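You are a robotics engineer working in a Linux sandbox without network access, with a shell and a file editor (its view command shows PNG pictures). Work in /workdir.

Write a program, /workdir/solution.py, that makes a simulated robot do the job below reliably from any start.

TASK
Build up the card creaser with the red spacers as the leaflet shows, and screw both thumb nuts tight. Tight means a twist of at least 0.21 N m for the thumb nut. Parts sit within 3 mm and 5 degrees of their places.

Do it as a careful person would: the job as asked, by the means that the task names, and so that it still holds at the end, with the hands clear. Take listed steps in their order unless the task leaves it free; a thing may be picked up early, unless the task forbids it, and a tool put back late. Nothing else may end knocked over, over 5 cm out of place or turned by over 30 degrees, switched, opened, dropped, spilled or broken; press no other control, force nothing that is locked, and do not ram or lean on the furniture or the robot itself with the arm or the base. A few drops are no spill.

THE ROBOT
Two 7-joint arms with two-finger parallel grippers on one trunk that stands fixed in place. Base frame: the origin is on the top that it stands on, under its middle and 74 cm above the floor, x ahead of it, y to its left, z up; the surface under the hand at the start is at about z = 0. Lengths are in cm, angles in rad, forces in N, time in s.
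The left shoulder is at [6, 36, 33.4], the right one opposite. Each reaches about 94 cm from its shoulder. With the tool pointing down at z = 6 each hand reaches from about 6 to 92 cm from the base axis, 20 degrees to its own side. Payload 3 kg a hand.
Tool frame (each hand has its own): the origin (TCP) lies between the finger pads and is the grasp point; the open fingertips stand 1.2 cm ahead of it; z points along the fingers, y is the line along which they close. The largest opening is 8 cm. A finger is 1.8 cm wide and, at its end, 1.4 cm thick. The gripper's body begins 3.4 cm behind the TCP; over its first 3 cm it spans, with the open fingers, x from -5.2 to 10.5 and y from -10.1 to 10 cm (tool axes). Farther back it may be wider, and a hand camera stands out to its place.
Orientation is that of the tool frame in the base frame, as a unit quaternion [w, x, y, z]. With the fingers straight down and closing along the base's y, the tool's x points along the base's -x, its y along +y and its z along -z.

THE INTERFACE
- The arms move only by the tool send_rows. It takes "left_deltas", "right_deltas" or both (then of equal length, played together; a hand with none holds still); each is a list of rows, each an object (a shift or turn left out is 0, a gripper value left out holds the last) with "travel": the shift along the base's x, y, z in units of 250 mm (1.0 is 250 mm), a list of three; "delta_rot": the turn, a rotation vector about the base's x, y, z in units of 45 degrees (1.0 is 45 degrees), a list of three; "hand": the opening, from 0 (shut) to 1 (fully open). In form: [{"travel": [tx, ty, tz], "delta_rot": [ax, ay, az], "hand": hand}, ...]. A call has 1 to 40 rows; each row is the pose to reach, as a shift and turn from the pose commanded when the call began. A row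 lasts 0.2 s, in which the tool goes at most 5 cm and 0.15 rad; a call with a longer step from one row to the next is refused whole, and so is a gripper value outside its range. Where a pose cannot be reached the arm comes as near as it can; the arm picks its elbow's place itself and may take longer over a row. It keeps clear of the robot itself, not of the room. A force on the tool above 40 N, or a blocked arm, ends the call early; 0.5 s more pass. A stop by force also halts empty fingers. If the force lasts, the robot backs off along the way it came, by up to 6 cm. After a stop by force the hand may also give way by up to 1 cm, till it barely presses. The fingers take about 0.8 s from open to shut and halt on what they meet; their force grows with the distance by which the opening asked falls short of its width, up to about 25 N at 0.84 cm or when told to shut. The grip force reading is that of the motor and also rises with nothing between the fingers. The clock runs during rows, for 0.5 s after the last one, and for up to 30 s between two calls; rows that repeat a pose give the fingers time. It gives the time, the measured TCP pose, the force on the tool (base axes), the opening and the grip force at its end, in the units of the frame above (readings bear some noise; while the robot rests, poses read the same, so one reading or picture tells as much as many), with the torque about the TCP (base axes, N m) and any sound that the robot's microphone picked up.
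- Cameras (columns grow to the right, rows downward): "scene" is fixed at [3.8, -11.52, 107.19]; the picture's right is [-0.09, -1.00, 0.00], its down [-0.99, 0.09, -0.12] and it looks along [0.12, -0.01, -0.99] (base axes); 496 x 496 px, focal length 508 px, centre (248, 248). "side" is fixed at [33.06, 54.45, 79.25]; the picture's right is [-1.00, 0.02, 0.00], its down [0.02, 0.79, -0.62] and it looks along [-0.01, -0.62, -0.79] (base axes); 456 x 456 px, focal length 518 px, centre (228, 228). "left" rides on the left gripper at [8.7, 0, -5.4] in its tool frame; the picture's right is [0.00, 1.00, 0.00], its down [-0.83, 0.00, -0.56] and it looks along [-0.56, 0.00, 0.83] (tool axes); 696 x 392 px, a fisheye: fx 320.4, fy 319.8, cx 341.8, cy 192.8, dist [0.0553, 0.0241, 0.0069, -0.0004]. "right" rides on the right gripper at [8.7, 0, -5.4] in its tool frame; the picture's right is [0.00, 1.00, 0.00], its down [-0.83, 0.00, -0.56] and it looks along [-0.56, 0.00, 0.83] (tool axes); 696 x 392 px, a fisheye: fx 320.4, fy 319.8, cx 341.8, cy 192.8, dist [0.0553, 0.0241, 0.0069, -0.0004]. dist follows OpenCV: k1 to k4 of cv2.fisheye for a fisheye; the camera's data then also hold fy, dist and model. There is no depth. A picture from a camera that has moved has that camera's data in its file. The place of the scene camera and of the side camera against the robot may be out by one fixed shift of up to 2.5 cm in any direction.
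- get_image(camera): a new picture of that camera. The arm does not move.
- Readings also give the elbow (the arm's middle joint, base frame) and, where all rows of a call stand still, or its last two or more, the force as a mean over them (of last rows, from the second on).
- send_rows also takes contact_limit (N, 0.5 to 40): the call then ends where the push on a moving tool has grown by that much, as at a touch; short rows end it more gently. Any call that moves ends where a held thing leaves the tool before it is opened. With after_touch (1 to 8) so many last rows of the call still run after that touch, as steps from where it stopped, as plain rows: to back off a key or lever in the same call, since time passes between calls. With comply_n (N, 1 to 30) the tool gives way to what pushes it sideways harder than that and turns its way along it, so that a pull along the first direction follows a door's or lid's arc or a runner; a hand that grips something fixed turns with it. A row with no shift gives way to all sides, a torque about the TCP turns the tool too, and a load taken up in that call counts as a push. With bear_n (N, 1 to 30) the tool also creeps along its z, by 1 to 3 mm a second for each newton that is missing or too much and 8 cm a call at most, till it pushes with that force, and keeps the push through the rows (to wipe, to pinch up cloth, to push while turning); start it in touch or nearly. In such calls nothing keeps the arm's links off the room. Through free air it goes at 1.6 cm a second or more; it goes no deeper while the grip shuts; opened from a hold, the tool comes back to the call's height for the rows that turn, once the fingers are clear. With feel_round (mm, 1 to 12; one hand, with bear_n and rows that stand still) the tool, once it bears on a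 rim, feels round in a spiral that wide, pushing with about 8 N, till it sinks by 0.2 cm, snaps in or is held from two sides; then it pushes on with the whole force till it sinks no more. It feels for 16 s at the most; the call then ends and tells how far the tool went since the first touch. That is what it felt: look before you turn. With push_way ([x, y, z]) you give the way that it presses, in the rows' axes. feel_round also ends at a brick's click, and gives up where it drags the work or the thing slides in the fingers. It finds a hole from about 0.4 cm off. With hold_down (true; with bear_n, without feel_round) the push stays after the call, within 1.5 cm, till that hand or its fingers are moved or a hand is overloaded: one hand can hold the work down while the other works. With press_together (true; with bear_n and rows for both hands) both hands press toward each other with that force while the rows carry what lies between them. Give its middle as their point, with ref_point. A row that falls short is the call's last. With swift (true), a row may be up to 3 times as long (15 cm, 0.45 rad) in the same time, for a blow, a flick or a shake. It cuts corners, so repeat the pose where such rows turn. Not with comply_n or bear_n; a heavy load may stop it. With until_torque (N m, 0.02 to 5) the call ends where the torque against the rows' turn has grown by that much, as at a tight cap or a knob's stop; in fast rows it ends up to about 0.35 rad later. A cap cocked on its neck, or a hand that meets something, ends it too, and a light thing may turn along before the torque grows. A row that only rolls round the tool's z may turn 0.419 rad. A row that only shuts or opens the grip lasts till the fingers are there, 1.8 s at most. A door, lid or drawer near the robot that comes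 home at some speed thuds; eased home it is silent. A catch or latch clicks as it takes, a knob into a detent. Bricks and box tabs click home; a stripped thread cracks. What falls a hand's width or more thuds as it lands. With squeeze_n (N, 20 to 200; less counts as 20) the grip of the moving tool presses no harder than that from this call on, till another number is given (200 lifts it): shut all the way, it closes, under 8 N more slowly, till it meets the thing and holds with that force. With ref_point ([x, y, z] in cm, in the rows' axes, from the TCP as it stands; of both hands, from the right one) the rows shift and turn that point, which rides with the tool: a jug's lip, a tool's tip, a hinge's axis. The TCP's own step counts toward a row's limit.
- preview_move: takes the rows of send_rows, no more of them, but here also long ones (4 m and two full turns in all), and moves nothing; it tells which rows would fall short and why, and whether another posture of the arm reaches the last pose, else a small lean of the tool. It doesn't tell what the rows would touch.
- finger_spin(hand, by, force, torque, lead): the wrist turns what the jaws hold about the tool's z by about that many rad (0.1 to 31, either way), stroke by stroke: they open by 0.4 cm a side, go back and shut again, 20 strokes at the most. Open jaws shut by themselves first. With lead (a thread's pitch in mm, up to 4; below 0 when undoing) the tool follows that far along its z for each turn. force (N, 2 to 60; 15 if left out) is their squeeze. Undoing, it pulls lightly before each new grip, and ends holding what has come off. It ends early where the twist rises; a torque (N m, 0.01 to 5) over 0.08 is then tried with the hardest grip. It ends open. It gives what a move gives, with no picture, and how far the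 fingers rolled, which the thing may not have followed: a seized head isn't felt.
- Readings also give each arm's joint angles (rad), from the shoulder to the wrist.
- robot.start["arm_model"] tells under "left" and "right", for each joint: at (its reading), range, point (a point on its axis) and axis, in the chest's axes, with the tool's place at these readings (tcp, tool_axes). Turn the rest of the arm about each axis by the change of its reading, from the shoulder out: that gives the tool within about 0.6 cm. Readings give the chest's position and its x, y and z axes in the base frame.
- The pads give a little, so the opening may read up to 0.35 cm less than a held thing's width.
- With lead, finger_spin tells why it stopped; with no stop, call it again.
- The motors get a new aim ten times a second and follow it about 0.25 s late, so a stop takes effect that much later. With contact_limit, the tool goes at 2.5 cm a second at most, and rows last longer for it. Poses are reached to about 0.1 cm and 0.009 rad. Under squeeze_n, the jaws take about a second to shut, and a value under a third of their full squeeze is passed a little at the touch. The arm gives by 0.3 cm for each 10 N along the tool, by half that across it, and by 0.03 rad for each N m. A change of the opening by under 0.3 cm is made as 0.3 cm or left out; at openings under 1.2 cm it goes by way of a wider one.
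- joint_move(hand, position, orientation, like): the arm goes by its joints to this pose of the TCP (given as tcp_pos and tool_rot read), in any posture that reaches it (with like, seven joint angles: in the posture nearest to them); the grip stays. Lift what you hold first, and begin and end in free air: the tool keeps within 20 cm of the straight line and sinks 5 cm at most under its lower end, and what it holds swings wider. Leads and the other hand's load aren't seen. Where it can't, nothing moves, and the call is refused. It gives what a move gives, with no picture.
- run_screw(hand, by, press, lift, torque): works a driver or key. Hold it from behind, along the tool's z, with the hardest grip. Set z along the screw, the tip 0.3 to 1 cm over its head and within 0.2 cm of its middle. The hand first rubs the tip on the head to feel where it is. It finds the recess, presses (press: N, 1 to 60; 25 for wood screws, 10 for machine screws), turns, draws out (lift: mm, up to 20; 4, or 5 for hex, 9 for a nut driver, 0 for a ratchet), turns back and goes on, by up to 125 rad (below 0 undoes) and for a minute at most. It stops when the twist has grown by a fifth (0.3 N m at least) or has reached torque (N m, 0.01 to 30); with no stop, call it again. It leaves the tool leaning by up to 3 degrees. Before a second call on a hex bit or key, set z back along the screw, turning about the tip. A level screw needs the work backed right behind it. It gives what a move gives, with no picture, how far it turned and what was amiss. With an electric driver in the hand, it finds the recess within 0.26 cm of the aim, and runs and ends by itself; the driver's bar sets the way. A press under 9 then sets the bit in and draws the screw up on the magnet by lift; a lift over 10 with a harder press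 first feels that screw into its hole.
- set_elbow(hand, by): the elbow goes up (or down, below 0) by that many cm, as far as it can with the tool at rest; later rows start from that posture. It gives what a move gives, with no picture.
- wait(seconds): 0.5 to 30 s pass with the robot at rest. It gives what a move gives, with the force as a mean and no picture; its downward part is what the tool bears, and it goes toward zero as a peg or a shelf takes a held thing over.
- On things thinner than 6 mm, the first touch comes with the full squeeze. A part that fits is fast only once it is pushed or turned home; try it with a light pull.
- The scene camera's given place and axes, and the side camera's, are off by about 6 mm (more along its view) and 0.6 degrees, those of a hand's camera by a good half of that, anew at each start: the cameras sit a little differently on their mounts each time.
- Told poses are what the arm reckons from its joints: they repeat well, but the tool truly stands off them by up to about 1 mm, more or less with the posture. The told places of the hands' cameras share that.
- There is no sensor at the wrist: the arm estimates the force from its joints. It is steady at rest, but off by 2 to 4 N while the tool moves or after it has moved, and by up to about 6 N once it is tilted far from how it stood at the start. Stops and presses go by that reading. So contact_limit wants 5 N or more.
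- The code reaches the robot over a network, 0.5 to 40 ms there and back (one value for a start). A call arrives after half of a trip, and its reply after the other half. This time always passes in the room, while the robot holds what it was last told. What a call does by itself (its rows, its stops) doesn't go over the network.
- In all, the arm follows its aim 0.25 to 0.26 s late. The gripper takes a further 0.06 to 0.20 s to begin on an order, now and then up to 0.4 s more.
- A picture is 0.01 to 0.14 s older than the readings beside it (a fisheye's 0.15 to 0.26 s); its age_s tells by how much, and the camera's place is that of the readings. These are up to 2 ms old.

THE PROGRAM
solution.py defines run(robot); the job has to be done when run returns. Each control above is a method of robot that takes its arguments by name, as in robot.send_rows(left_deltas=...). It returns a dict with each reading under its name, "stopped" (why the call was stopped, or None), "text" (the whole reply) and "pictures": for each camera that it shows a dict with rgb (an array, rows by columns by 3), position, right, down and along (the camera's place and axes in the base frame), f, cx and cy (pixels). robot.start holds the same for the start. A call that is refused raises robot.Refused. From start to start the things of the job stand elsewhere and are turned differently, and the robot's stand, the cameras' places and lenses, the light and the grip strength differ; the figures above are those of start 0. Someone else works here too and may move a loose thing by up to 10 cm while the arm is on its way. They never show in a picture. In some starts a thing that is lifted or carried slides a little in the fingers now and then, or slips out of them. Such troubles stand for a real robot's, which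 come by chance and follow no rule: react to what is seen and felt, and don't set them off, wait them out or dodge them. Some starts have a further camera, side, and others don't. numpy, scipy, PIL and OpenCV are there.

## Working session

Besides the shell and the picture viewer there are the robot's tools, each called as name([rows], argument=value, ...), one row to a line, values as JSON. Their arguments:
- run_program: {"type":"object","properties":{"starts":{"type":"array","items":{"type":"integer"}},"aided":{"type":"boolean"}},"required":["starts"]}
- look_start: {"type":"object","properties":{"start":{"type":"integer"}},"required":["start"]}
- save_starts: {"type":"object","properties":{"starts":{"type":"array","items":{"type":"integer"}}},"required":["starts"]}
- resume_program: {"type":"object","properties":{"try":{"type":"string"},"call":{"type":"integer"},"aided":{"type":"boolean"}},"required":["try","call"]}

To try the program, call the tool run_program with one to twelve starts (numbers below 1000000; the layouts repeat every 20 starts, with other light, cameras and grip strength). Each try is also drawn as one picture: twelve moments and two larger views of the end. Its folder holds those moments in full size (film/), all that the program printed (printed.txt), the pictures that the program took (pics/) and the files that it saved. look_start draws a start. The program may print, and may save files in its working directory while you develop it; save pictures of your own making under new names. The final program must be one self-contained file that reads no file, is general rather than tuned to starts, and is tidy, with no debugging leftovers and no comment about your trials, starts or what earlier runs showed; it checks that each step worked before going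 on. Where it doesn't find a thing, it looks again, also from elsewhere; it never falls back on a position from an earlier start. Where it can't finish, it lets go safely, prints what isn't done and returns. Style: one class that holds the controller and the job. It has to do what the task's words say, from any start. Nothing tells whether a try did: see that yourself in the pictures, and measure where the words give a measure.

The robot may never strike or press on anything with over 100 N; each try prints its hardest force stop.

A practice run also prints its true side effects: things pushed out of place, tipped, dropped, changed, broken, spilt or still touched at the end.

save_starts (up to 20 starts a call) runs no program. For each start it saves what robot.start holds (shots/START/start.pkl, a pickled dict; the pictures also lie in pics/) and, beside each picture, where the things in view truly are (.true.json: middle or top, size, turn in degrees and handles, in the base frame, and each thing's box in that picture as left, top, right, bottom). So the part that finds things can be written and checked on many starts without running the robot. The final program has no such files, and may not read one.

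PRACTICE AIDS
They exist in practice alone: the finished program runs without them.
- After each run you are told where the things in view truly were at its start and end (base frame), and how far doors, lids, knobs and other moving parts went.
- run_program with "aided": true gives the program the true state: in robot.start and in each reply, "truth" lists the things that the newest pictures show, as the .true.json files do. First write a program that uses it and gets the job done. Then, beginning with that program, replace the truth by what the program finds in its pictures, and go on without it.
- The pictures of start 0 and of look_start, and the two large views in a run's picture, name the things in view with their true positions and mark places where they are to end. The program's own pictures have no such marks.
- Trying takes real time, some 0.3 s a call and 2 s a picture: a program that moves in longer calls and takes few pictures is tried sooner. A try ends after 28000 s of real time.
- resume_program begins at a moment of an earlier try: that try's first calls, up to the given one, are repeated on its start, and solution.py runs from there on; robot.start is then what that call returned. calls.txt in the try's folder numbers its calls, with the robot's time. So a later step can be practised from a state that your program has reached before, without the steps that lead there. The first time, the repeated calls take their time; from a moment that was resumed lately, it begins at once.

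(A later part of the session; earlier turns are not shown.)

```bash
cd /workdir; ls; wc -l src/*.py; cat src/00_head.py src/10_motion.py
```

```text
__pycache__
basepos.py
bases.json
build.sh
camlib.py
core.py
dev.py
devlib.py
ed1.py
ed2.py
ed3.py
exp1.py
exp2.py
exp3.py
fitplate.py
kin.py
mont.py
o1.txt
o2.txt
off.py
ov.py
pics
plantest.py
prof.py
rec.py
runs
short.sh
shots
solution.py
src
start0
t1.py
t10.py
t11.py
t12.py
t13.py
t14.py
t15.py
t16.py
t17.py
t18.py
t19.py
t2.py
t20.py
t21.py
t22.py
t3.py
t4.py
t5.py
t6.py
t7.py
t8.py
t9.py
tri.py
truth.py
v
vis.py
x.pkl
   94 src/00_head.py
  272 src/10_motion.py
  224 src/20_vision.py
   71 src/25_find.py
  179 src/30_plan.py
   94 src/35_survey.py
  295 src/40_job.py
 1229 total
"""Builds up the card creaser as its leaflet shows and tightens both thumb nuts.

Lengths are in cm, angles in rad and forces in N, all in the robot's base frame.
"""
from contextlib import suppress
from itertools import islice, product
from types import SimpleNamespace as Record

import cv2
import numpy as np
from scipy.optimize import least_squares
from scipy.spatial.transform import Rotation

# The leaflet's steps: what goes on the shaft at the yellow dot and on the one at the black dot.
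STEPS = [("collar", "collar"), ("wheel", "roller"), ("spacer", "spacer"), ("wheel", "roller"),
         ("collar", "collar"), ("bridge",), ("nut", "nut")]

# Half the width between the jaws, half the length, height, radii of end face and bore, height of the grip, colour.
KINDS = {
    "collar": Record(radius=1.4, reach=1.4, height=1.2, rim=1.38, bore=0.76, grip=1.35, colour="steel"),
    "wheel": Record(radius=2.8, reach=2.8, height=1.6, rim=2.55, bore=0.76, grip=1.35, colour="yellow"),
    "roller": Record(radius=2.8, reach=2.8, height=1.6, rim=2.78, bore=0.76, grip=1.35, colour="black"),
    "spacer": Record(radius=1.3, reach=1.3, height=4.8, rim=1.29, bore=0.72, grip=4.2, colour="red"),
    "short spacer": Record(radius=1.3, reach=1.3, height=3.2, rim=1.29, bore=0.72, grip=2.6, colour="blue"),
    "bridge": Record(radius=1.5, reach=4.7, height=1.0, rim=1.5, bore=0.46, grip=1.35, colour="green"),
    "nut": Record(radius=1.4, reach=1.4, height=1.8, rim=1.36, bore=0.42, grip=1.6, colour="yellow"),
}
BRIDGE_HOLE = 0.46
# The turned parts' upper halves, as radius and height from the bore outward.
PROFILES = {
    "collar": [(0.72, 0.48), (0.84, 0.6), (1.34, 0.6), (1.4, 0.54)],
    "wheel": [(0.72, 0.68), (0.84, 0.8), (2.44, 0.8), (2.5, 0.74), (2.5, 0.21), (2.8, 0.01)],
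    "roller": [(0.72, 0.68), (0.84, 0.8), (2.68, 0.8), (2.8, 0.68)],
    "spacer": [(0.72, 2.28), (0.84, 2.4), (1.24, 2.4), (1.3, 2.34)],
    "short spacer": [(0.72, 1.48), (0.84, 1.6), (1.24, 1.6), (1.3, 1.54)],
    "nut": [(0.4, 0.89), (0.41, 0.9), (1.3, 0.9), (1.36, 0.82)],
}
THREAD = Record(pitch_mm=1.25, roll=36, most_roll=54, twist=0.3, last_twist=0.4)

# The creaser's base in its own frame: y runs from the black dot's shaft to the yellow dot's.
PLATE = np.array([4.905, 7.40, 1.4])
SHAFT_Y = 2.85
SHAFT_SHOULDER, SHAFT_TIP = 11.7, 13.6
DOT = Record(x=-3.895, radius=0.59)
SCREW = Record(y=8.67, z=0.72, radius=0.495)
LEAFLET = Record(half_width=21.0, height=26.5, lean=0.55)

# The gripper as boxes in the tool frame (x, y, z from and to): palm, motor, camera, camera stalk.
HAND_BOXES = np.array([[-2.2, 2.2, -10.2, 10.2, -10.5, -3.4], [-5.2, -2.0, -1.9, 1.9, -8.0, -4.1],
                       [6.6, 10.7, -1.9, 1.9, -7.6, -3.3], [2.0, 8.0, -0.8, 0.8, -10.0, -5.5]])
CORNERS = np.array([corner for box in HAND_BOXES for corner in product(*box.reshape(3, 2))])
PAD = Record(ahead=1.2, half_width=0.9, least_overlap=0.55)
# A finger's thickness, with the stretch of the tool's z over which it holds.
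FINGER = [(1.4, -0.7, 1.2), (2.0, -2.0, -0.7), (2.6, -3.4, -2.0)]
JAW_PLAY = 1.0
# How far a part may slide along and turn about the axes of the tool that holds it.
IN_PADS = [0.2, 0.05, 0.2, 0, 0.1, 0]
APPROACH = 7.0
# How far the robot keeps a hand off the foot and the column of its own arm and of the other one.
OWN_GUARD, OTHER_GUARD = (2.0, 1.8), (2.8, 4.2)
# Leans of the tool for parts that it cannot reach from straight above, and for standing up a fallen part.
TILTS = np.radians([0, -20, -10, 12, 24, 35, 45])
FINE_TILTS = np.radians([0, -24, -21, -18, -14, -10, -5, 8, 16, 24, 32, 40, 45, 48, 51, 60])
RIGHTING_TILTS = np.radians([46, -22])
TILT_RANGE = np.radians([-27, 55])
SIDE = {"left": 1, "right": -1}
UP = np.array([0.0, 0.0, 1.0])

# Poses of the left hand (x, y, z, yaw and tilt in degrees); the right hand takes their mirror images.
PARK = (37, 46, 46, 0, 0)
OPEN_AIR = (32, 8, 30, 0, 0)
LOOKOUTS = [(36, 24, 34, 0, 20), (26, 6, 34, -180, 10), (20, -8, 34, -90, 20)]
MORE_LOOKOUTS = [(13, -9, 34, -90, 10), (42, 2, 36, 0, 25), (40, 40, 34, -180, 5)]
# Places of the tool beside the base, in its own x and y, from which its camera still has the base in view.
VIEW_SHIFTS = np.array([(0, 0), (6, 0), (0, 6), (0, -6), (6, 6), (6, -6), (12, 0), (6, 12), (6, -12)])

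# The table as a grid of cells for plan views, and the least step in colour that counts as an edge.
CELL = 0.2
GRID = np.stack(np.meshgrid(np.arange(-6, 68, CELL), np.arange(-64, 64, CELL), indexing="ij"), -1)
EDGE_CONTRAST = 0.09
CREASE = 0.5
LEAST_MERIT = 0.6
SEAT_MERIT = 0.4

# Where to try a part next that does not go on its shaft, in the tool's x and y.
NUDGES = [(0, 0), (0, 0), (0.15, 0), (-0.15, 0), (0, 0.15), (0, -0.15), (0.3, 0), (-0.3, 0)]
FITTING_PUSH = 9
TRIES = 12


class Setback(Exception):
    """A step did not work out as planned."""


class Refusal(Setback):
    """A move cannot be made."""


class CreaserBuilder:
    """The controller and the job."""

    def __init__(self, robot):
        self.robot = robot
        self.state = dict(robot.start)
        self.arms = robot.start["arm_model"]
        self.chest = np.array(robot.start["chest position"], float)
        self.commanded = {hand: self.pose(hand) for hand in SIDE}
        self.mounts = {hand: np.zeros(6) for hand in SIDE}
        self.parts = []
        self.base = None
        self.leaflet = None
        self.seats = []
        self.aims = {}
        self.held = None
        self.turned_down = []
        self.in_doubt = True
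        self.parked = {hand: self.arm_balls(hand, self.inverse(hand, *(value[None] for value in self.post(hand, PARK)))[0])[0]
                       for hand in SIDE}

    # ---------------------------------------------------------------- geometry

    @staticmethod
    def turn(axis, angle):
        """Rotation matrices about a vector, for one angle or an array of them."""
        return Rotation.from_rotvec(np.multiply.outer(angle, np.asarray(axis, float))).as_matrix()

    @classmethod
    def tool_axes(cls, yaw, tilt=0.0):
        """The tool pointing down, leant about its closing line (camera side up) and turned about z."""
        return cls.turn(UP, yaw) @ cls.turn([0, 1, 0], tilt) @ np.diag([-1.0, 1.0, -1.0])

    @staticmethod
    def heading(direction):
        return np.arctan2(direction[..., 1], direction[..., 0])

    # ---------------------------------------------------------------- the arms' model

    def forward(self, hand, joints):
        """Points and axes of all joints, and the tool's pose, for each row of joint angles."""
        arm = self.arms[hand]
        axes = np.tile(np.eye(3), (len(joints), 1, 1))
        origin = np.tile(self.chest, (len(joints), 1))
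        points, lines = [], []
        for point, line, angle in zip(np.array(arm["point"]), np.array(arm["axis"]), (joints - arm["at"]).T):
            points.append(axes @ point + origin)
            lines.append(axes @ line)
            axes = axes @ self.turn(line / np.linalg.norm(line), angle)
            origin = points[-1] - axes @ point
        return (np.stack(points, 1), np.stack(lines, 1), axes @ arm["tcp"] + origin,
                axes @ np.transpose(arm["tool_axes"]))

    def inverse(self, hand, places, axes, swing=0.0, start=None):
        """Joint angles for tool poses with the elbow swung out by a set angle, and which of them are reached."""
        low, high = np.transpose(self.arms[hand]["range"]) + [[0.06], [-0.06]]
        if start is None:
            bearing = self.heading(places - 20 * axes[:, :, 2] - self.forward(hand, np.zeros((1, 7)))[0][0, 1])
            roll = SIDE[hand] * (self.heading(axes[:, :, 1]) - np.pi / 2 - bearing)
            start = np.tile([0.0, 0.3, 0.0, 2.2, 0.0, 1.0, 0.0], (len(places), 1))
            start[:, 0] = -SIDE[hand] * bearing
            start[:, 2] = swing
            start[:, 6] = (roll + 1.25 * np.pi) % (2 * np.pi) - 1.25 * np.pi
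        joints = start
        for _ in range(20):
            points, lines, tcp, tool = self.forward(hand, joints)
            error = np.hstack([(places - tcp) / 30, Rotation.from_matrix(axes @ tool.swapaxes(1, 2)).as_rotvec()])
            if np.abs(error).max() < 1e-4:
                break
            rates = np.concatenate([np.cross(lines, tcp[:, None] - points) / 30, lines], 2)
            rates[:, 2] = 0
            step = (rates @ np.linalg.solve(rates.swapaxes(1, 2) @ rates + 1e-3 * np.eye(6), error[..., None]))[..., 0]
            joints = np.clip(joints + step / np.maximum(1, np.abs(step).max(1, keepdims=True) / 0.5), low, high)
        return joints, np.linalg.norm(error, axis=1) < 3e-3

    def arm_balls(self, hand, joints):
        """Balls (x, y, z, radius) that cover an arm: six for the upper arm, then elbow to wrist, then the hand."""
        points, lines, tcp, tool = self.forward(hand, joints)
        shoulder, upper, elbow, wrist = points[:, 1], points[:, 2], points[:, 3], points[:, 4]
        forearm = lines[:, 4] * np.sign(np.sum(lines[:, 4] * (wrist - elbow), 1, keepdims=True))
        balls = [(shoulder + k * lines[:, 1], 6) for k in (-7, 0, 7)]
        balls += [(shoulder + k * (upper - shoulder), 6) for k in (0.25, 0.5, 0.75)]
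        balls += [(elbow + k * lines[:, 3], 6) for k in (-5.5, 0, 5.5)]
        balls += [(wrist - back * forearm - SIDE[hand] * aside * lines[:, 5], radius) for back, aside, radius in
                  [(32, 0, 6), (26, 0, 6), (20, 0, 6), (14, 6, 4.5), (7, 8.5, 4.5), (0, 8, 5.5), (0, 0, 5.3)]]
        balls += [(tcp + tool @ place, radius) for place, radius in
                  [([0, 0, -25.2], 4.5), ([0, 0, -20.7], 5), ([0, 0, -14.5], 4.8), ([-4.5, 4.5, -12.5], 3),
                   ([0, 0, -2], 11)]]
        return np.stack([np.c_[centre, np.full(len(joints), radius)] for centre, radius in balls], 1)

    @staticmethod
    def trunk_balls(hand=None, share=1.0):
        """Balls that cover the camera post and the arms' feet, with a share of the guard that a hand must keep."""
        balls = [(0, 0, z, radius) for z, radius in [(0.5, 4.5), (2, 4.5), (3.5, 4.6), (7, 2.6)]]
        balls += [(x, y, 9.65, 1) for x in np.arange(6.3, -8, -1) for y in (-1.75, -0.9, 0, 0.9, 1.75) if x > 5 or abs(y) > 1]
        balls += [(-0.37 * k, 0, 10 + k, 2.7 if k < 12 else 4.5) for k in range(0, 70, 4)]
        for arm, y in zip(SIDE, (36, -36)):
            foot, column = (0, 0) if hand is None else OWN_GUARD if arm == hand else OTHER_GUARD
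            feet = [(6, y, 1, 7.5), (6, y, 7, 6.8), (-2, y, 6, 6.5)]
            feet += [(x, y + aside, 1.5, 6) for x in (-3, 2) for aside in (-3.5, 3.5)]
            balls += [(*place, radius + share * foot) for *place, radius in feet]
            balls += [(6, y, z, 6 + share * column) for z in (14, 20, 26, 33)]
        return np.array(balls, float)

    @staticmethod
    def box_gap(places, axes, boxes, balls):
        """For each tool pose, the least distance from boxes in the tool frame to any ball."""
        local = ((balls[:, :3] - places[:, None]) @ axes).astype(np.float32)
        gaps = [np.linalg.norm(np.maximum(np.maximum(box[0::2] - local, local - box[1::2]), 0), axis=2)
                for box in np.asarray(boxes, np.float32)]
        return (np.min(gaps, 0) - balls[:, 3]).min(1, initial=np.inf)

    @staticmethod
    def finger_boxes(opening):
        return [[-0.95, 0.95, *sorted([side * opening / 2, side * (opening / 2 + thick)]), back, front]
                for side in (1, -1) for thick, back, front in FINGER]

    def hand_gap(self, places, axes, opening, balls):
        """The room that the gripper has to spare beyond its margins, for each tool pose."""
        return np.minimum(self.box_gap(places, axes, HAND_BOXES, balls) - 0.4,
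                          2 * (self.box_gap(places, axes, self.finger_boxes(opening), balls) - 0.1))

    def arm_gap(self, hand, joints, balls):
        """The room that the arm has to spare from elbow to wrist, for each row of joint angles."""
        arm = self.arm_balls(hand, joints)[:, 6:-1]
        gaps = np.linalg.norm(arm[:, :, None, :3] - balls[:, :3], axis=3) - arm[:, :, None, 3] - balls[:, 3]
        return np.minimum(gaps.min((1, 2)), (arm[..., 2] - arm[..., 3]).min(1)) - 0.5

    # ---------------------------------------------------------------- moving

    @staticmethod
    def other(hand):
        return "right" if hand == "left" else "left"

    def call(self, control, **arguments):
        try:
            reply = getattr(self.robot, control)(**arguments)
        except self.robot.Refused as refusal:
            raise Refusal(f"the robot refused {control}: {refusal}") from None
        self.state.update(reply)
        if self.held is not None and "left the tool" in (reply.get("stopped") or ""):
            self.commanded[self.held.hand] = self.pose(self.held.hand)
            raise self.loss()
        return reply

    def loss(self):
        """Notes that the held part is gone."""
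        held, self.held, self.in_doubt = self.held, None, True
        return Setback(f"the {held.kind} slipped out of the fingers")

    def pose(self, hand):
        w, x, y, z = self.state[hand + "_tool_rot"]
        return np.array(self.state[hand + "_tcp_pos"], float), Rotation.from_quat([x, y, z, w]).as_matrix()

    def joints(self, hand):
        return np.array(self.state[hand + "_joint angles"], float)

    def opening(self, hand):
        return self.state[hand + "_opening"]

    def rows(self, hand, place, axes=None, step=2.5):
        """Rows that lead in a straight line from the pose last commanded to a new one."""
        origin, tool = self.commanded[hand]
        turn = np.zeros(3) if axes is None else Rotation.from_matrix(axes @ tool.T).as_rotvec()
        count = min(40, int(max(np.linalg.norm(place - origin) / step, np.linalg.norm(turn) / 0.12)) + 1)
        return [{"travel": ((place - origin) * k / count / 25).tolist(),
                 "delta_rot": (turn * min(1, 0.12 * k / (np.linalg.norm(turn) + 1e-9)) / (np.pi / 4)).tolist()}
                for k in range(1, count + 1)]

    def move(self, hand, place, axes=None, step=2.5, **options):
        """Moves in a straight line and returns why the move was stopped, if it was."""
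        stopped = self.call("send_rows", **{hand + "_deltas": self.rows(hand, place, axes, step)}, **options)["stopped"]
        self.note_command(hand, place, self.commanded[hand][1] if axes is None else axes, stopped)
        return stopped

    def note_command(self, hand, place, axes, stopped):
        """Keeps the commanded pose, which the arm follows more steadily than corrections from its readings."""
        arrived = not stopped and np.linalg.norm(self.pose(hand)[0] - place) < 0.4
        self.commanded[hand] = (place, axes) if arrived else self.pose(hand)

    def set_jaws(self, hand, opening):
        self.call("send_rows", **{hand + "_deltas": [{"hand": float(np.clip(opening / 8, 0, 1))}]})

    def swing_to(self, hand, joints, place=None, axes=None):
        """Goes by the joints, in legs short enough to stay on the path that was checked."""
        start = self.joints(hand)
        legs = int(np.abs(joints - start)[:6].max() / 0.8) + 1
        for leg, like in enumerate(np.linspace(start, joints, legs + 1)[1:], 1):
            tcp, tool = (value[0] for value in self.forward(hand, like[None])[2:])
            if leg == legs and place is not None:
                tcp, tool = place, axes
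            x, y, z, w = Rotation.from_matrix(tool).as_quat().tolist()
            stopped = self.call("joint_move", hand=hand, position=tcp.tolist(), orientation=[w, x, y, z],
                                like=like.tolist())["stopped"]
            self.note_command(hand, tcp, tool, stopped)
            if stopped:
                raise Setback(f"the {hand} arm was stopped on its way: {stopped}")

    def obstacles(self, hand, room, other_arm):
        """What a hand has to keep clear of, and what its arm has to."""
        return [np.vstack([room, self.trunk_balls(hand, share), other_arm + [0, 0, 0, share * OTHER_GUARD[1]]])
                for share in (1, 0.45)]

    def routes(self, hand, joints, place, axes):
        """Lists of postures on clear ways to a pose: directly, or up and toward the open, across and down again."""
        other = self.other(hand)
        for_hand, for_arm = self.obstacles(hand, self.room_balls(), self.arm_balls(other, self.joints(other)[None])[0])
        boxes = [*HAND_BOXES, *self.finger_boxes(self.opening(hand)), *self.load_boxes(hand)]
        origin, tool = self.pose(hand)
        ends, places = np.array([self.joints(hand), joints]), np.array([origin, place])
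        narrow = []
        for pull, height in product((0, 0.35, 0.7), (0, 14, 22, 30, 38)):
            raised = places + pull * (self.post(hand, OPEN_AIR)[0] - places) * [1, 1, 0]
            raised[:, 2] = np.maximum(raised[:, 2], height)
            above, reached = self.inverse(hand, raised, np.array([tool, axes]), start=ends)
            postures = [ends[0], *above[reached & (np.linalg.norm(raised - places, axis=1) > 1)], ends[1]]
            path = np.vstack([np.linspace(a, b, int(np.abs(b - a).max() / 0.06) + 2)
                              for a, b in zip(postures, postures[1:])])
            tcp, tools = self.forward(hand, path)[2:]
            gaps = np.minimum.reduce([self.box_gap(tcp, tools, boxes, for_hand), self.arm_gap(hand, path, for_arm),
                                      tcp[:, 2] - (5 if self.leaflet else LEAFLET.height + 2)])
            apart = np.minimum(*[np.linalg.norm((tcp - end)[:, :2], axis=1) for end in (tcp[0], tcp[-1])])
            spare = (gaps - np.minimum(2, min(gaps[0], gaps[-1], 1.0) - 0.3 + 0.25 * apart)).min()
            if spare >= 0:
                yield postures[1:]
            elif gaps.min() > min(gaps[0], gaps[-1], 0.6) - 0.3:
                narrow.append((spare, postures[1:]))
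        for _, postures in sorted(narrow, key=lambda way: -way[0]):
            yield postures

    def travel(self, hand, place, axes, joints=None):
        """Takes the tool through free air to a pose, by another way if the robot refuses one."""
        if joints is None:
            (joints,), (reached,) = self.inverse(hand, place[None], axes[None])
            if not reached:
                raise Setback(f"the {hand} hand does not reach {np.round(place)}")
        for skipped in (0, 1, 3, 6):
            postures = next(islice(self.routes(hand, joints, place, axes), skipped, None), None)
            if postures is None:
                break
            try:
                for posture in postures[:-1]:
                    self.swing_to(hand, posture)
                self.swing_to(hand, joints, place, axes)
            except Refusal:
                continue
            if np.linalg.norm(self.pose(hand)[0] - place) < 1:
                return
        raise Refusal(f"the {hand} arm has no clear way to {np.round(place)}")

    def post(self, hand, post):
        """One of the fixed poses for parking and looking, on a hand's own side."""
        x, y, z, yaw, tilt = post
        return np.array([x, SIDE[hand] * y, z], float), self.tool_axes(np.radians(SIDE[hand] * yaw), np.radians(tilt))

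    def take_post(self, hand, post):
        place, axes = self.post(hand, post)
        here, tool = self.pose(hand)
        if np.linalg.norm(here - place) > 0.5 or np.abs(tool - axes).max() > 0.05:
            self.travel(hand, place, axes)

    def make_way_for(self, hand):
        self.take_post(self.other(hand), PARK)

    def park(self):
        for hand in sorted(SIDE, key=lambda hand: -SIDE[hand] * self.pose(hand)[0][1]):
            self.take_post(hand, PARK)
```

```bash
cd /workdir; cat src/20_vision.py src/25_find.py
```

```text
    # ---------------------------------------------------------------- seeing

    def look(self, hand):
        """A picture from a hand's camera, taken at rest."""
        self.call("wait", seconds=0.5)
        return self.view_of(hand, self.call("get_image", camera=hand)["pictures"][hand])

    @staticmethod
    def view_of(hand, picture):
        """A picture scaled so that the grey table comes out as 1 in every channel, with its camera."""
        image = picture["rgb"].astype(np.float32)
        pixels = image[::4, ::4].reshape(-1, 3)
        grey = pixels[(np.ptp(pixels, axis=1) < 0.22 * pixels.max(1)) & (pixels.max(1) > 0.5 * np.median(pixels))]
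        axes = Rotation.from_matrix(np.transpose([picture["right"], picture["down"], picture["along"]])).as_matrix()
        return Record(hand=hand, lens=picture, image=image / np.median(grey if len(grey) else pixels + 1, 0),
                      origin=np.array(picture["position"], float), axes=axes)

    def eye(self, view):
        """Where the camera truly was, given the measured error of its mount."""
        mount = self.mounts[view.hand]
        return view.origin + view.axes @ mount[:3], view.axes @ self.turn(mount[3:], 1.0)

    def project(self, view, points):
        origin, axes = self.eye(view)
        local, lens = (points - origin) @ axes, view.lens
        off_axis = np.hypot(local[..., 0], local[..., 1]) + 1e-9
        angle = np.minimum(np.arctan2(off_axis, local[..., 2]), 1.5)
        scale = angle * np.polyval([*lens["dist"][::-1], 1], angle * angle) / off_axis
        return local[..., :2] * scale[..., None] * [lens["f"], lens["fy"]] + [lens["cx"], lens["cy"]]

    @staticmethod
    def sample(image, pixels):
        return cv2.remap(image, pixels.astype(np.float32), None, cv2.INTER_LINEAR, borderMode=cv2.BORDER_REPLICATE)

    @staticmethod
    def inside(view, pixels, margin=3):
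        return np.all((pixels > margin) & (pixels < np.array(view.image.shape[1::-1]) - 1 - margin), axis=-1)

    @staticmethod
    def likeness(image, colour):
        """How well each pixel has a colour, from 0 to 1. Steel is grey, so it goes by brightness."""
        red, green, blue = np.moveaxis(image, -1, 0)
        light = (red + green + blue) / 3 + 0.1
        tint = (np.maximum(np.maximum(red, green), blue) - np.minimum(np.minimum(red, green), blue)) / light
        if colour == "steel":
            return np.clip(np.log(light) + 0.7, 0, 1.2)
        if colour == "grey":
            return np.clip(2.5 - 7 * tint, 0, 1)
        if colour == "black":
            return np.clip(3.5 - 5 * light, 0, 1) * np.clip(2.5 - 7 * tint, 0, 1)
        excess, full = {"yellow": (np.minimum(red - blue, 1.6 * (green - blue)), 0.7), "red": (red - 1.6 * green, 0.5),
                        "blue": (blue - red, 0.7), "green": (np.minimum(green - red, 2 * (green - blue)), 0.3)}[colour]
        return np.clip(1.5 * excess / light / full - 0.3, 0, 1)

    @staticmethod
    def ring_edges(centre, radius, faces=((0, 1), (0, 1)), count=36):
        """A level circle: points, tangents, and the normals of the two faces that meet there (outward, upward)."""
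        angles = np.arange(count) * 2 * np.pi / count
        outward = np.c_[np.cos(angles), np.sin(angles), np.zeros(count)]
        return np.hstack([centre + radius * outward, np.cross(UP, outward)] + [out * outward + up * UP for out, up in faces])

    @staticmethod
    def box_edges(half_x, half_y, height):
        """The long edges of a box's top and foot, in the same form."""
        edges = []
        for outward, along in [((1, 0, 0), (0, 1, 0)), ((0, 1, 0), (1, 0, 0))]:
            for side in (1, -1):
                size = np.array([half_x, half_y, 0])
                for share in np.linspace(-0.88, 0.88, int(1.5 * size @ along) + 6):
                    point = size * (side * np.array(outward) + share * np.array(along))
                    edges += [[*point + level * height / 2 * UP, *along, *level * UP, *side * np.array(outward)]
                              for level in (1, -1)]
        return np.array(edges)

    def outline(self, kind):
        """The edges of a part or of the base about its middle, and how much each counts where it is no silhouette."""
        if kind == "base":
            rim = self.box_edges(*PLATE)
            marks = [([DOT.x, y, PLATE[2] / 2], DOT.radius) for y in (SHAFT_Y, -SHAFT_Y)]
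            marks += [([0, y, SCREW.z - PLATE[2] / 2], SCREW.radius) for y in (SCREW.y, -SCREW.y)]
            groups = [(rim[rim[:, 2] > 0], 0)] + [(self.ring_edges(*mark, count=14), 1) for mark in marks]
        elif kind == "bridge":
            shape = KINDS[kind]
            groups = [(self.box_edges(shape.reach, shape.radius, shape.height), CREASE)]
            groups += [(self.ring_edges([x, 0, shape.height / 2], BRIDGE_HOLE, count=14), 1) for x in (SHAFT_Y, -SHAFT_Y)]
        else:
            half = np.array(PROFILES[kind])
            corners = np.vstack([half, half[::-1] * [1, -1]])
            normals = (np.roll(corners, -1, 0) - corners)[:, ::-1] * [-1, 1]
            groups = [(self.ring_edges(z * UP, radius, (normals[k - 1], normals[k]), 48 if radius > 1 else 24), CREASE)
                      for k, (radius, z) in enumerate(corners)]
            for z in np.linspace(-0.75, 0.75, int(5 * half[-1, 1])) * half[-1, 1]:
                wall = self.ring_edges(z * UP, half[-1, 0], ((1, 0), (1, 0)), 72)
                outward, sideways = wall[:, 6:9], wall[:, 3:6] * np.tan(np.pi / 72)
                groups.append((np.c_[wall[:, :3], np.tile(UP, (72, 1)), outward + sideways, outward - sideways], 0))
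        edges = np.vstack([np.c_[edges, np.full(len(edges), counts)] for edges, counts in groups])
        return Record(kind=kind, edges=edges)

    def visible_edges(self, outline, eye):
        """The points of an outline that the body itself does not hide from an eye, and how much each counts."""
        edges = outline.edges
        facing = [np.sum((eye - edges[:, :3]) * edges[:, k:k + 3], 1) > 0 for k in (6, 9)]
        counts = np.where(facing[0] ^ facing[1], 1, (facing[0] & facing[1]) * edges[:, 12])
        edges, counts = edges[counts > 0], counts[counts > 0]
        if outline.kind in PROFILES:
            rays = eye - edges[:, :3]
            rays = edges[:, None, :3] + np.geomspace(0.08, 5, 14)[:, None] * (rays / np.linalg.norm(rays, axis=1)[:, None])[:, None]
            radius, z = np.hypot(rays[..., 0], rays[..., 1]), np.abs(rays[..., 2])
            radii, levels = np.transpose(PROFILES[outline.kind])
            inner = np.interp(z, levels[:2], radii[:2])
            outer = np.interp(z, levels[:1:-1], radii[:1:-1])
            free = ~np.any((z < levels[1] - 0.01) & (radius > inner + 0.01) & (radius < outer - 0.01), 1)
            edges, counts = edges[free], counts[free]
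        return edges, counts

    def match_edges(self, view, outline, centre, axes, reach):
        """Seeks the picture's edge across each visible point of an outline, within some pixels."""
        edges, counts = self.visible_edges(outline, (self.eye(view)[0] - centre) @ axes)
        pixels = self.project(view, edges[:, :3] @ axes.T + centre)
        along = self.project(view, (edges[:, :3] + 0.01 * edges[:, 3:6]) @ axes.T + centre) - pixels
        along /= np.linalg.norm(along, axis=1, keepdims=True) + 1e-12
        across = along[:, ::-1] * [-1, 1]
        offsets = np.arange(-round(2 * reach) - 4, round(2 * reach) + 5) / 2
        lines = pixels[:, None] + across[:, None] * offsets[:, None]
        profile = sum(self.sample(view.image, lines + along[:, None] * k) for k in (-1, 0, 1)) / 3
        contrast = np.linalg.norm(profile[:, 4:] - profile[:, :-4], axis=2)
        before, middle, after = contrast[:, :-4], contrast[:, 2:-2], contrast[:, 4:]
        worth = np.where((middle >= before) & (middle >= after), middle, 0) / (1 + (offsets[4:-4] / reach) ** 2)
        best = np.arange(len(pixels)), worth.argmax(1)
        bend = np.minimum(before[best] - 2 * middle[best] + after[best], -1e-6)
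        shift = offsets[4:-4][best[1]] + np.clip(0.5 * (before[best] - after[best]) / bend, -0.5, 0.5)
        framed = self.inside(view, pixels, reach + 2)
        found = framed & (worth[best] > EDGE_CONTRAST)
        return Record(points=edges[found, :3], pixels=(pixels + across * shift[:, None])[found], across=across[found],
                      weight=(counts * np.minimum(1, middle[best] / (3 * EDGE_CONTRAST)))[found],
                      agreement=counts ** 2 @ (found & (np.abs(shift) < 1)) / (counts ** 2 @ np.maximum(framed, 0.5)))

    def fit(self, views, part, freedom, reaches=(5, 3, 2), frame=np.eye(3), calibrate=False):
        """Moves a part until its outline lies on the pictures' edges, and gives the agreement in each picture.

        freedom tells how far it may shift along and turn about the axes of a frame. With calibrate the
        cameras' mounts are fitted along with it.
        """
        outline = self.outline(part.kind)
        spread = np.r_[freedom, calibrate * np.tile([0.4] * 3 + [0.007] * 3, 2)]
        free = spread > 0

        def placed(unknowns):
            values = np.zeros(len(spread))
            values[free] = unknowns * spread[free]
            if calibrate:
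                self.mounts = dict(zip(SIDE, values[6:].reshape(2, 6)))
            return part.centre + frame @ values[:3], self.turn(frame @ values[3:6], 1.0) @ part.axes

        def misfit(unknowns, matches):
            centre, axes = placed(unknowns)
            return np.concatenate([0.3 * unknowns] + [
                match.weight * np.sum((self.project(view, match.points @ axes.T + centre) - match.pixels) * match.across, 1)
                for view, match in zip(views, matches)])

        unknowns = np.zeros(free.sum())
        for reach in reaches:
            matches = [self.match_edges(view, outline, *placed(unknowns), reach) for view in views]
            unknowns = least_squares(misfit, unknowns, args=(matches,), loss="cauchy", f_scale=reach / 5, max_nfev=8).x
        centre, axes = placed(unknowns)
        agreement = [self.match_edges(view, outline, centre, axes, 2).agreement for view in views]
        return Record(kind=part.kind, centre=centre, axes=axes, agreement=np.array(agreement))

    def colour_share(self, view, part):
        """How well the face that a part shows to the camera has the part's colour."""
        shape = KINDS[part.kind]
        face = self.ring_edges(shape.height / 2 * UP, 0.75 * shape.radius, count=16)[:, :3]
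        points = part.centre + (face @ part.axes.T if self.upright(part) else 0.4 * face @ part.axes.T + shape.radius * UP)
        colours = self.sample(view.image, self.project(view, points)[None])
        return self.likeness(colours, "grey" if shape.colour == "steel" else shape.colour).mean()

    @staticmethod
    def upright(part):
        return abs(part.axes[2, 2]) > 0.7

    def floor(self, points):
        """The height of what lies under points: the table or the base's plate."""
        if self.base is None:
            return np.zeros(points.shape[:-1])
        local = (points[..., :2] - self.base.centre[:2]) @ self.base.axes[:2, :2]
        return PLATE[2] * np.all(np.abs(local) < PLATE[:2], axis=-1)

    def plan_view(self, view, colour, height):
        """A picture's likeness to a colour as seen from above at a height, and which cells the picture covers."""
        pixels = self.project(view, np.dstack([GRID, self.floor(GRID) + height]))
        image = self.likeness(view.image, colour)
        if colour == "green" and self.base is not None:
            corners = np.array([[x, y, z] for x in (1, -1) for y in (1, -1) for z in (0.5, -0.5)])
            for size in (PLATE + 0.1, [1.4, SCREW.y + 1.3, PLATE[2]]):
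                hull = cv2.convexHull(np.int32(self.project(view, corners * size @ self.base.axes.T + self.base.centre)))
                cv2.fillConvexPoly(image, hull, 0)
        return self.sample(image, pixels), self.inside(view, pixels)

    @staticmethod
    def stencil(half_length, half_width, yaw, bore=None):
        """Weights that answer to a rectangle, or to a ring with a bore, against what lies round it."""
        span = np.arange(-int(np.hypot(half_length, half_width) / CELL) - 4, 0.5) * CELL
        x, y = np.meshgrid(*[np.r_[span, -span[-2::-1]]] * 2, indexing="ij")
        if bore is None:
            beyond = np.maximum(abs(x * np.cos(yaw) + y * np.sin(yaw)) - half_length,
                                abs(y * np.cos(yaw) - x * np.sin(yaw)) - half_width)
        else:
            beyond = np.hypot(x, y) - half_length
        body, hole = beyond < -0.1, np.hypot(x, y) < (bore or 0) - 0.1
        body &= np.hypot(x, y) >= (bore or 0)
        border = (beyond > 0.1) & (beyond < 0.6)
        share = 0.35 if hole.any() else 0
        return body / body.sum() - (1 - share) * border / border.sum() - share * hole / max(1, hole.sum())

    def peaks(self, views, colour, height, stencils, threshold):
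        """Where a stencil answers best in two pictures at once: the place and the stencil's number, best first."""
        plans = [self.plan_view(view, colour, height) for view in views]
        scores = np.array([np.sort([cv2.filter2D(plan, -1, stencil) * covered for plan, covered in plans], 0)[-2:].mean(0)
                           for stencil in stencils])
        best = scores.max(0)
        rows, columns = np.nonzero((best > threshold) & (best == cv2.dilate(best, np.ones((11, 11)))))
        order = np.argsort(-best[rows, columns])
        return [(GRID[cell], scores[:, cell[0], cell[1]].argmax()) for cell in zip(rows[order], columns[order])]

    def find_leaflet(self, views):
        """The middle and the heading of the leaflet's foot: a long straight step from table to paper."""
        plans = [self.plan_view(view, "steel", 0) for view in views]
        step = np.r_[-np.ones(4), 0, np.ones(4)][:, None] / 4
        rises = [np.clip(cv2.filter2D(plan, -1, step), -0.1, 0.15) * covered for plan, covered in plans]
        rise = (np.sum(rises, 0) / np.maximum(2, np.sum([covered for _, covered in plans], 0))).astype(np.float32)
        span = np.arange(-LEAFLET.half_width, LEAFLET.half_width, CELL)
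        best = Record(score=0.03, foot=None)
        for yaw in np.radians(np.arange(-30, 30.1, 1)):
            line = np.zeros((len(span) + 1, len(span) + 1), np.float32)
            cells = np.rint(np.outer([-np.sin(yaw), np.cos(yaw)], span) / CELL).astype(int) + len(span) // 2
            np.add.at(line, tuple(cells), 1 / len(span))
            scores = cv2.filter2D(rise, -1, line, borderType=cv2.BORDER_CONSTANT)
            scores[GRID[..., 0] < self.base.centre[0] + 2 * PLATE[0]] = 0
            if scores.max() > best.score:
                foot = GRID[np.unravel_index(scores.argmax(), scores.shape)]
                best = Record(score=scores.max(), foot=np.r_[foot, 0], axes=self.turn(UP, yaw))
        return None if best.foot is None else best

    def on_open_table(self, point):
        """Whether a loose part could lie here: not in the leaflet, the robot or a shaft."""
        trunk = self.trunk_balls()
        if np.min(np.linalg.norm(trunk[:, :3] - point, axis=1) - trunk[:, 3]) < 0:
            return False
        if min(np.linalg.norm((point - self.shaft(side))[:2]) for side in (0, 1)) < 2:
            return False
        depth, along, _ = (point - self.leaflet.foot) @ self.leaflet.axes
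        return depth < 0 or abs(along) > LEAFLET.half_width

    def candidates(self, views, kind, lying=False):
        """Parts of a kind that the pictures suggest, each with how well its outline and colour bear it out."""
        shape = KINDS[kind]
        yaws = np.arange(12) * np.pi / 12
        if lying:
            middle, level, freedom = shape.radius, 1.5 * shape.radius, [0.3, 0.3, 0, 0, 0, 0.2]
            stencils = [self.stencil(shape.height / 2 + 0.15, shape.radius, yaw) for yaw in yaws]
        elif kind == "bridge":
            middle, level, freedom = shape.height / 2, shape.height, [0.3, 0.3, 0, 0, 0, 0.2]
            stencils = [self.stencil(shape.reach, shape.radius, yaw) for yaw in yaws]
        else:
            middle, level, freedom = shape.height / 2, shape.height, [0.3, 0.3, 0, 0, 0, 0]
            stencils = [self.stencil(shape.rim, shape.rim, 0, shape.bore)]
        found = []
        for place, number in self.peaks(views, shape.colour, level, stencils, 0.12 if shape.colour == "steel" else 0.3):
            centre = np.r_[place, self.floor(place) + middle]
            if len(found) < 14 and self.on_open_table(centre):
                axes = self.turn(UP, yaws[number]) @ self.turn([0, 1, 0], lying * np.pi / 2)
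                seeing = [view for view in views if self.inside(view, self.project(view, centre), 8)]
                part = self.fit(seeing, Record(kind=kind, centre=centre, axes=axes), freedom, (2.5 * shape.radius, 3, 2))
                part.merit = np.mean(sorted([0, 0] + [self.merit(view, part) for view in seeing])[-2:])
                found.append(part)
        return found

    def shaft(self, side):
        """The foot of the shaft at the yellow dot (0) or at the black dot (1)."""
        return self.base.centre + self.base.axes @ [0, SHAFT_Y * (1 - 2 * side), PLATE[2] / 2]


    def merit(self, view, part):
        """How well a picture bears a part out, by its outline and its colour."""
        agreement = self.match_edges(view, self.outline(part.kind), part.centre, part.axes, 2).agreement
        return agreement * min(1, self.colour_share(view, part) / 0.6)

    def seek(self, view, part, freedom, shifts, frame=np.eye(3)):
        """The best fit of a part in one picture, from several first guesses."""
        guesses = [Record(kind=part.kind, centre=part.centre + frame @ shift, axes=part.axes) for shift in shifts]
        fits = [self.fit([view], guess, freedom, (7, 4, 2), frame) for guess in guesses]
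        best = max(fits, key=lambda fit: fit.agreement[0])
        best.merit = self.merit(view, best)
        return best
```

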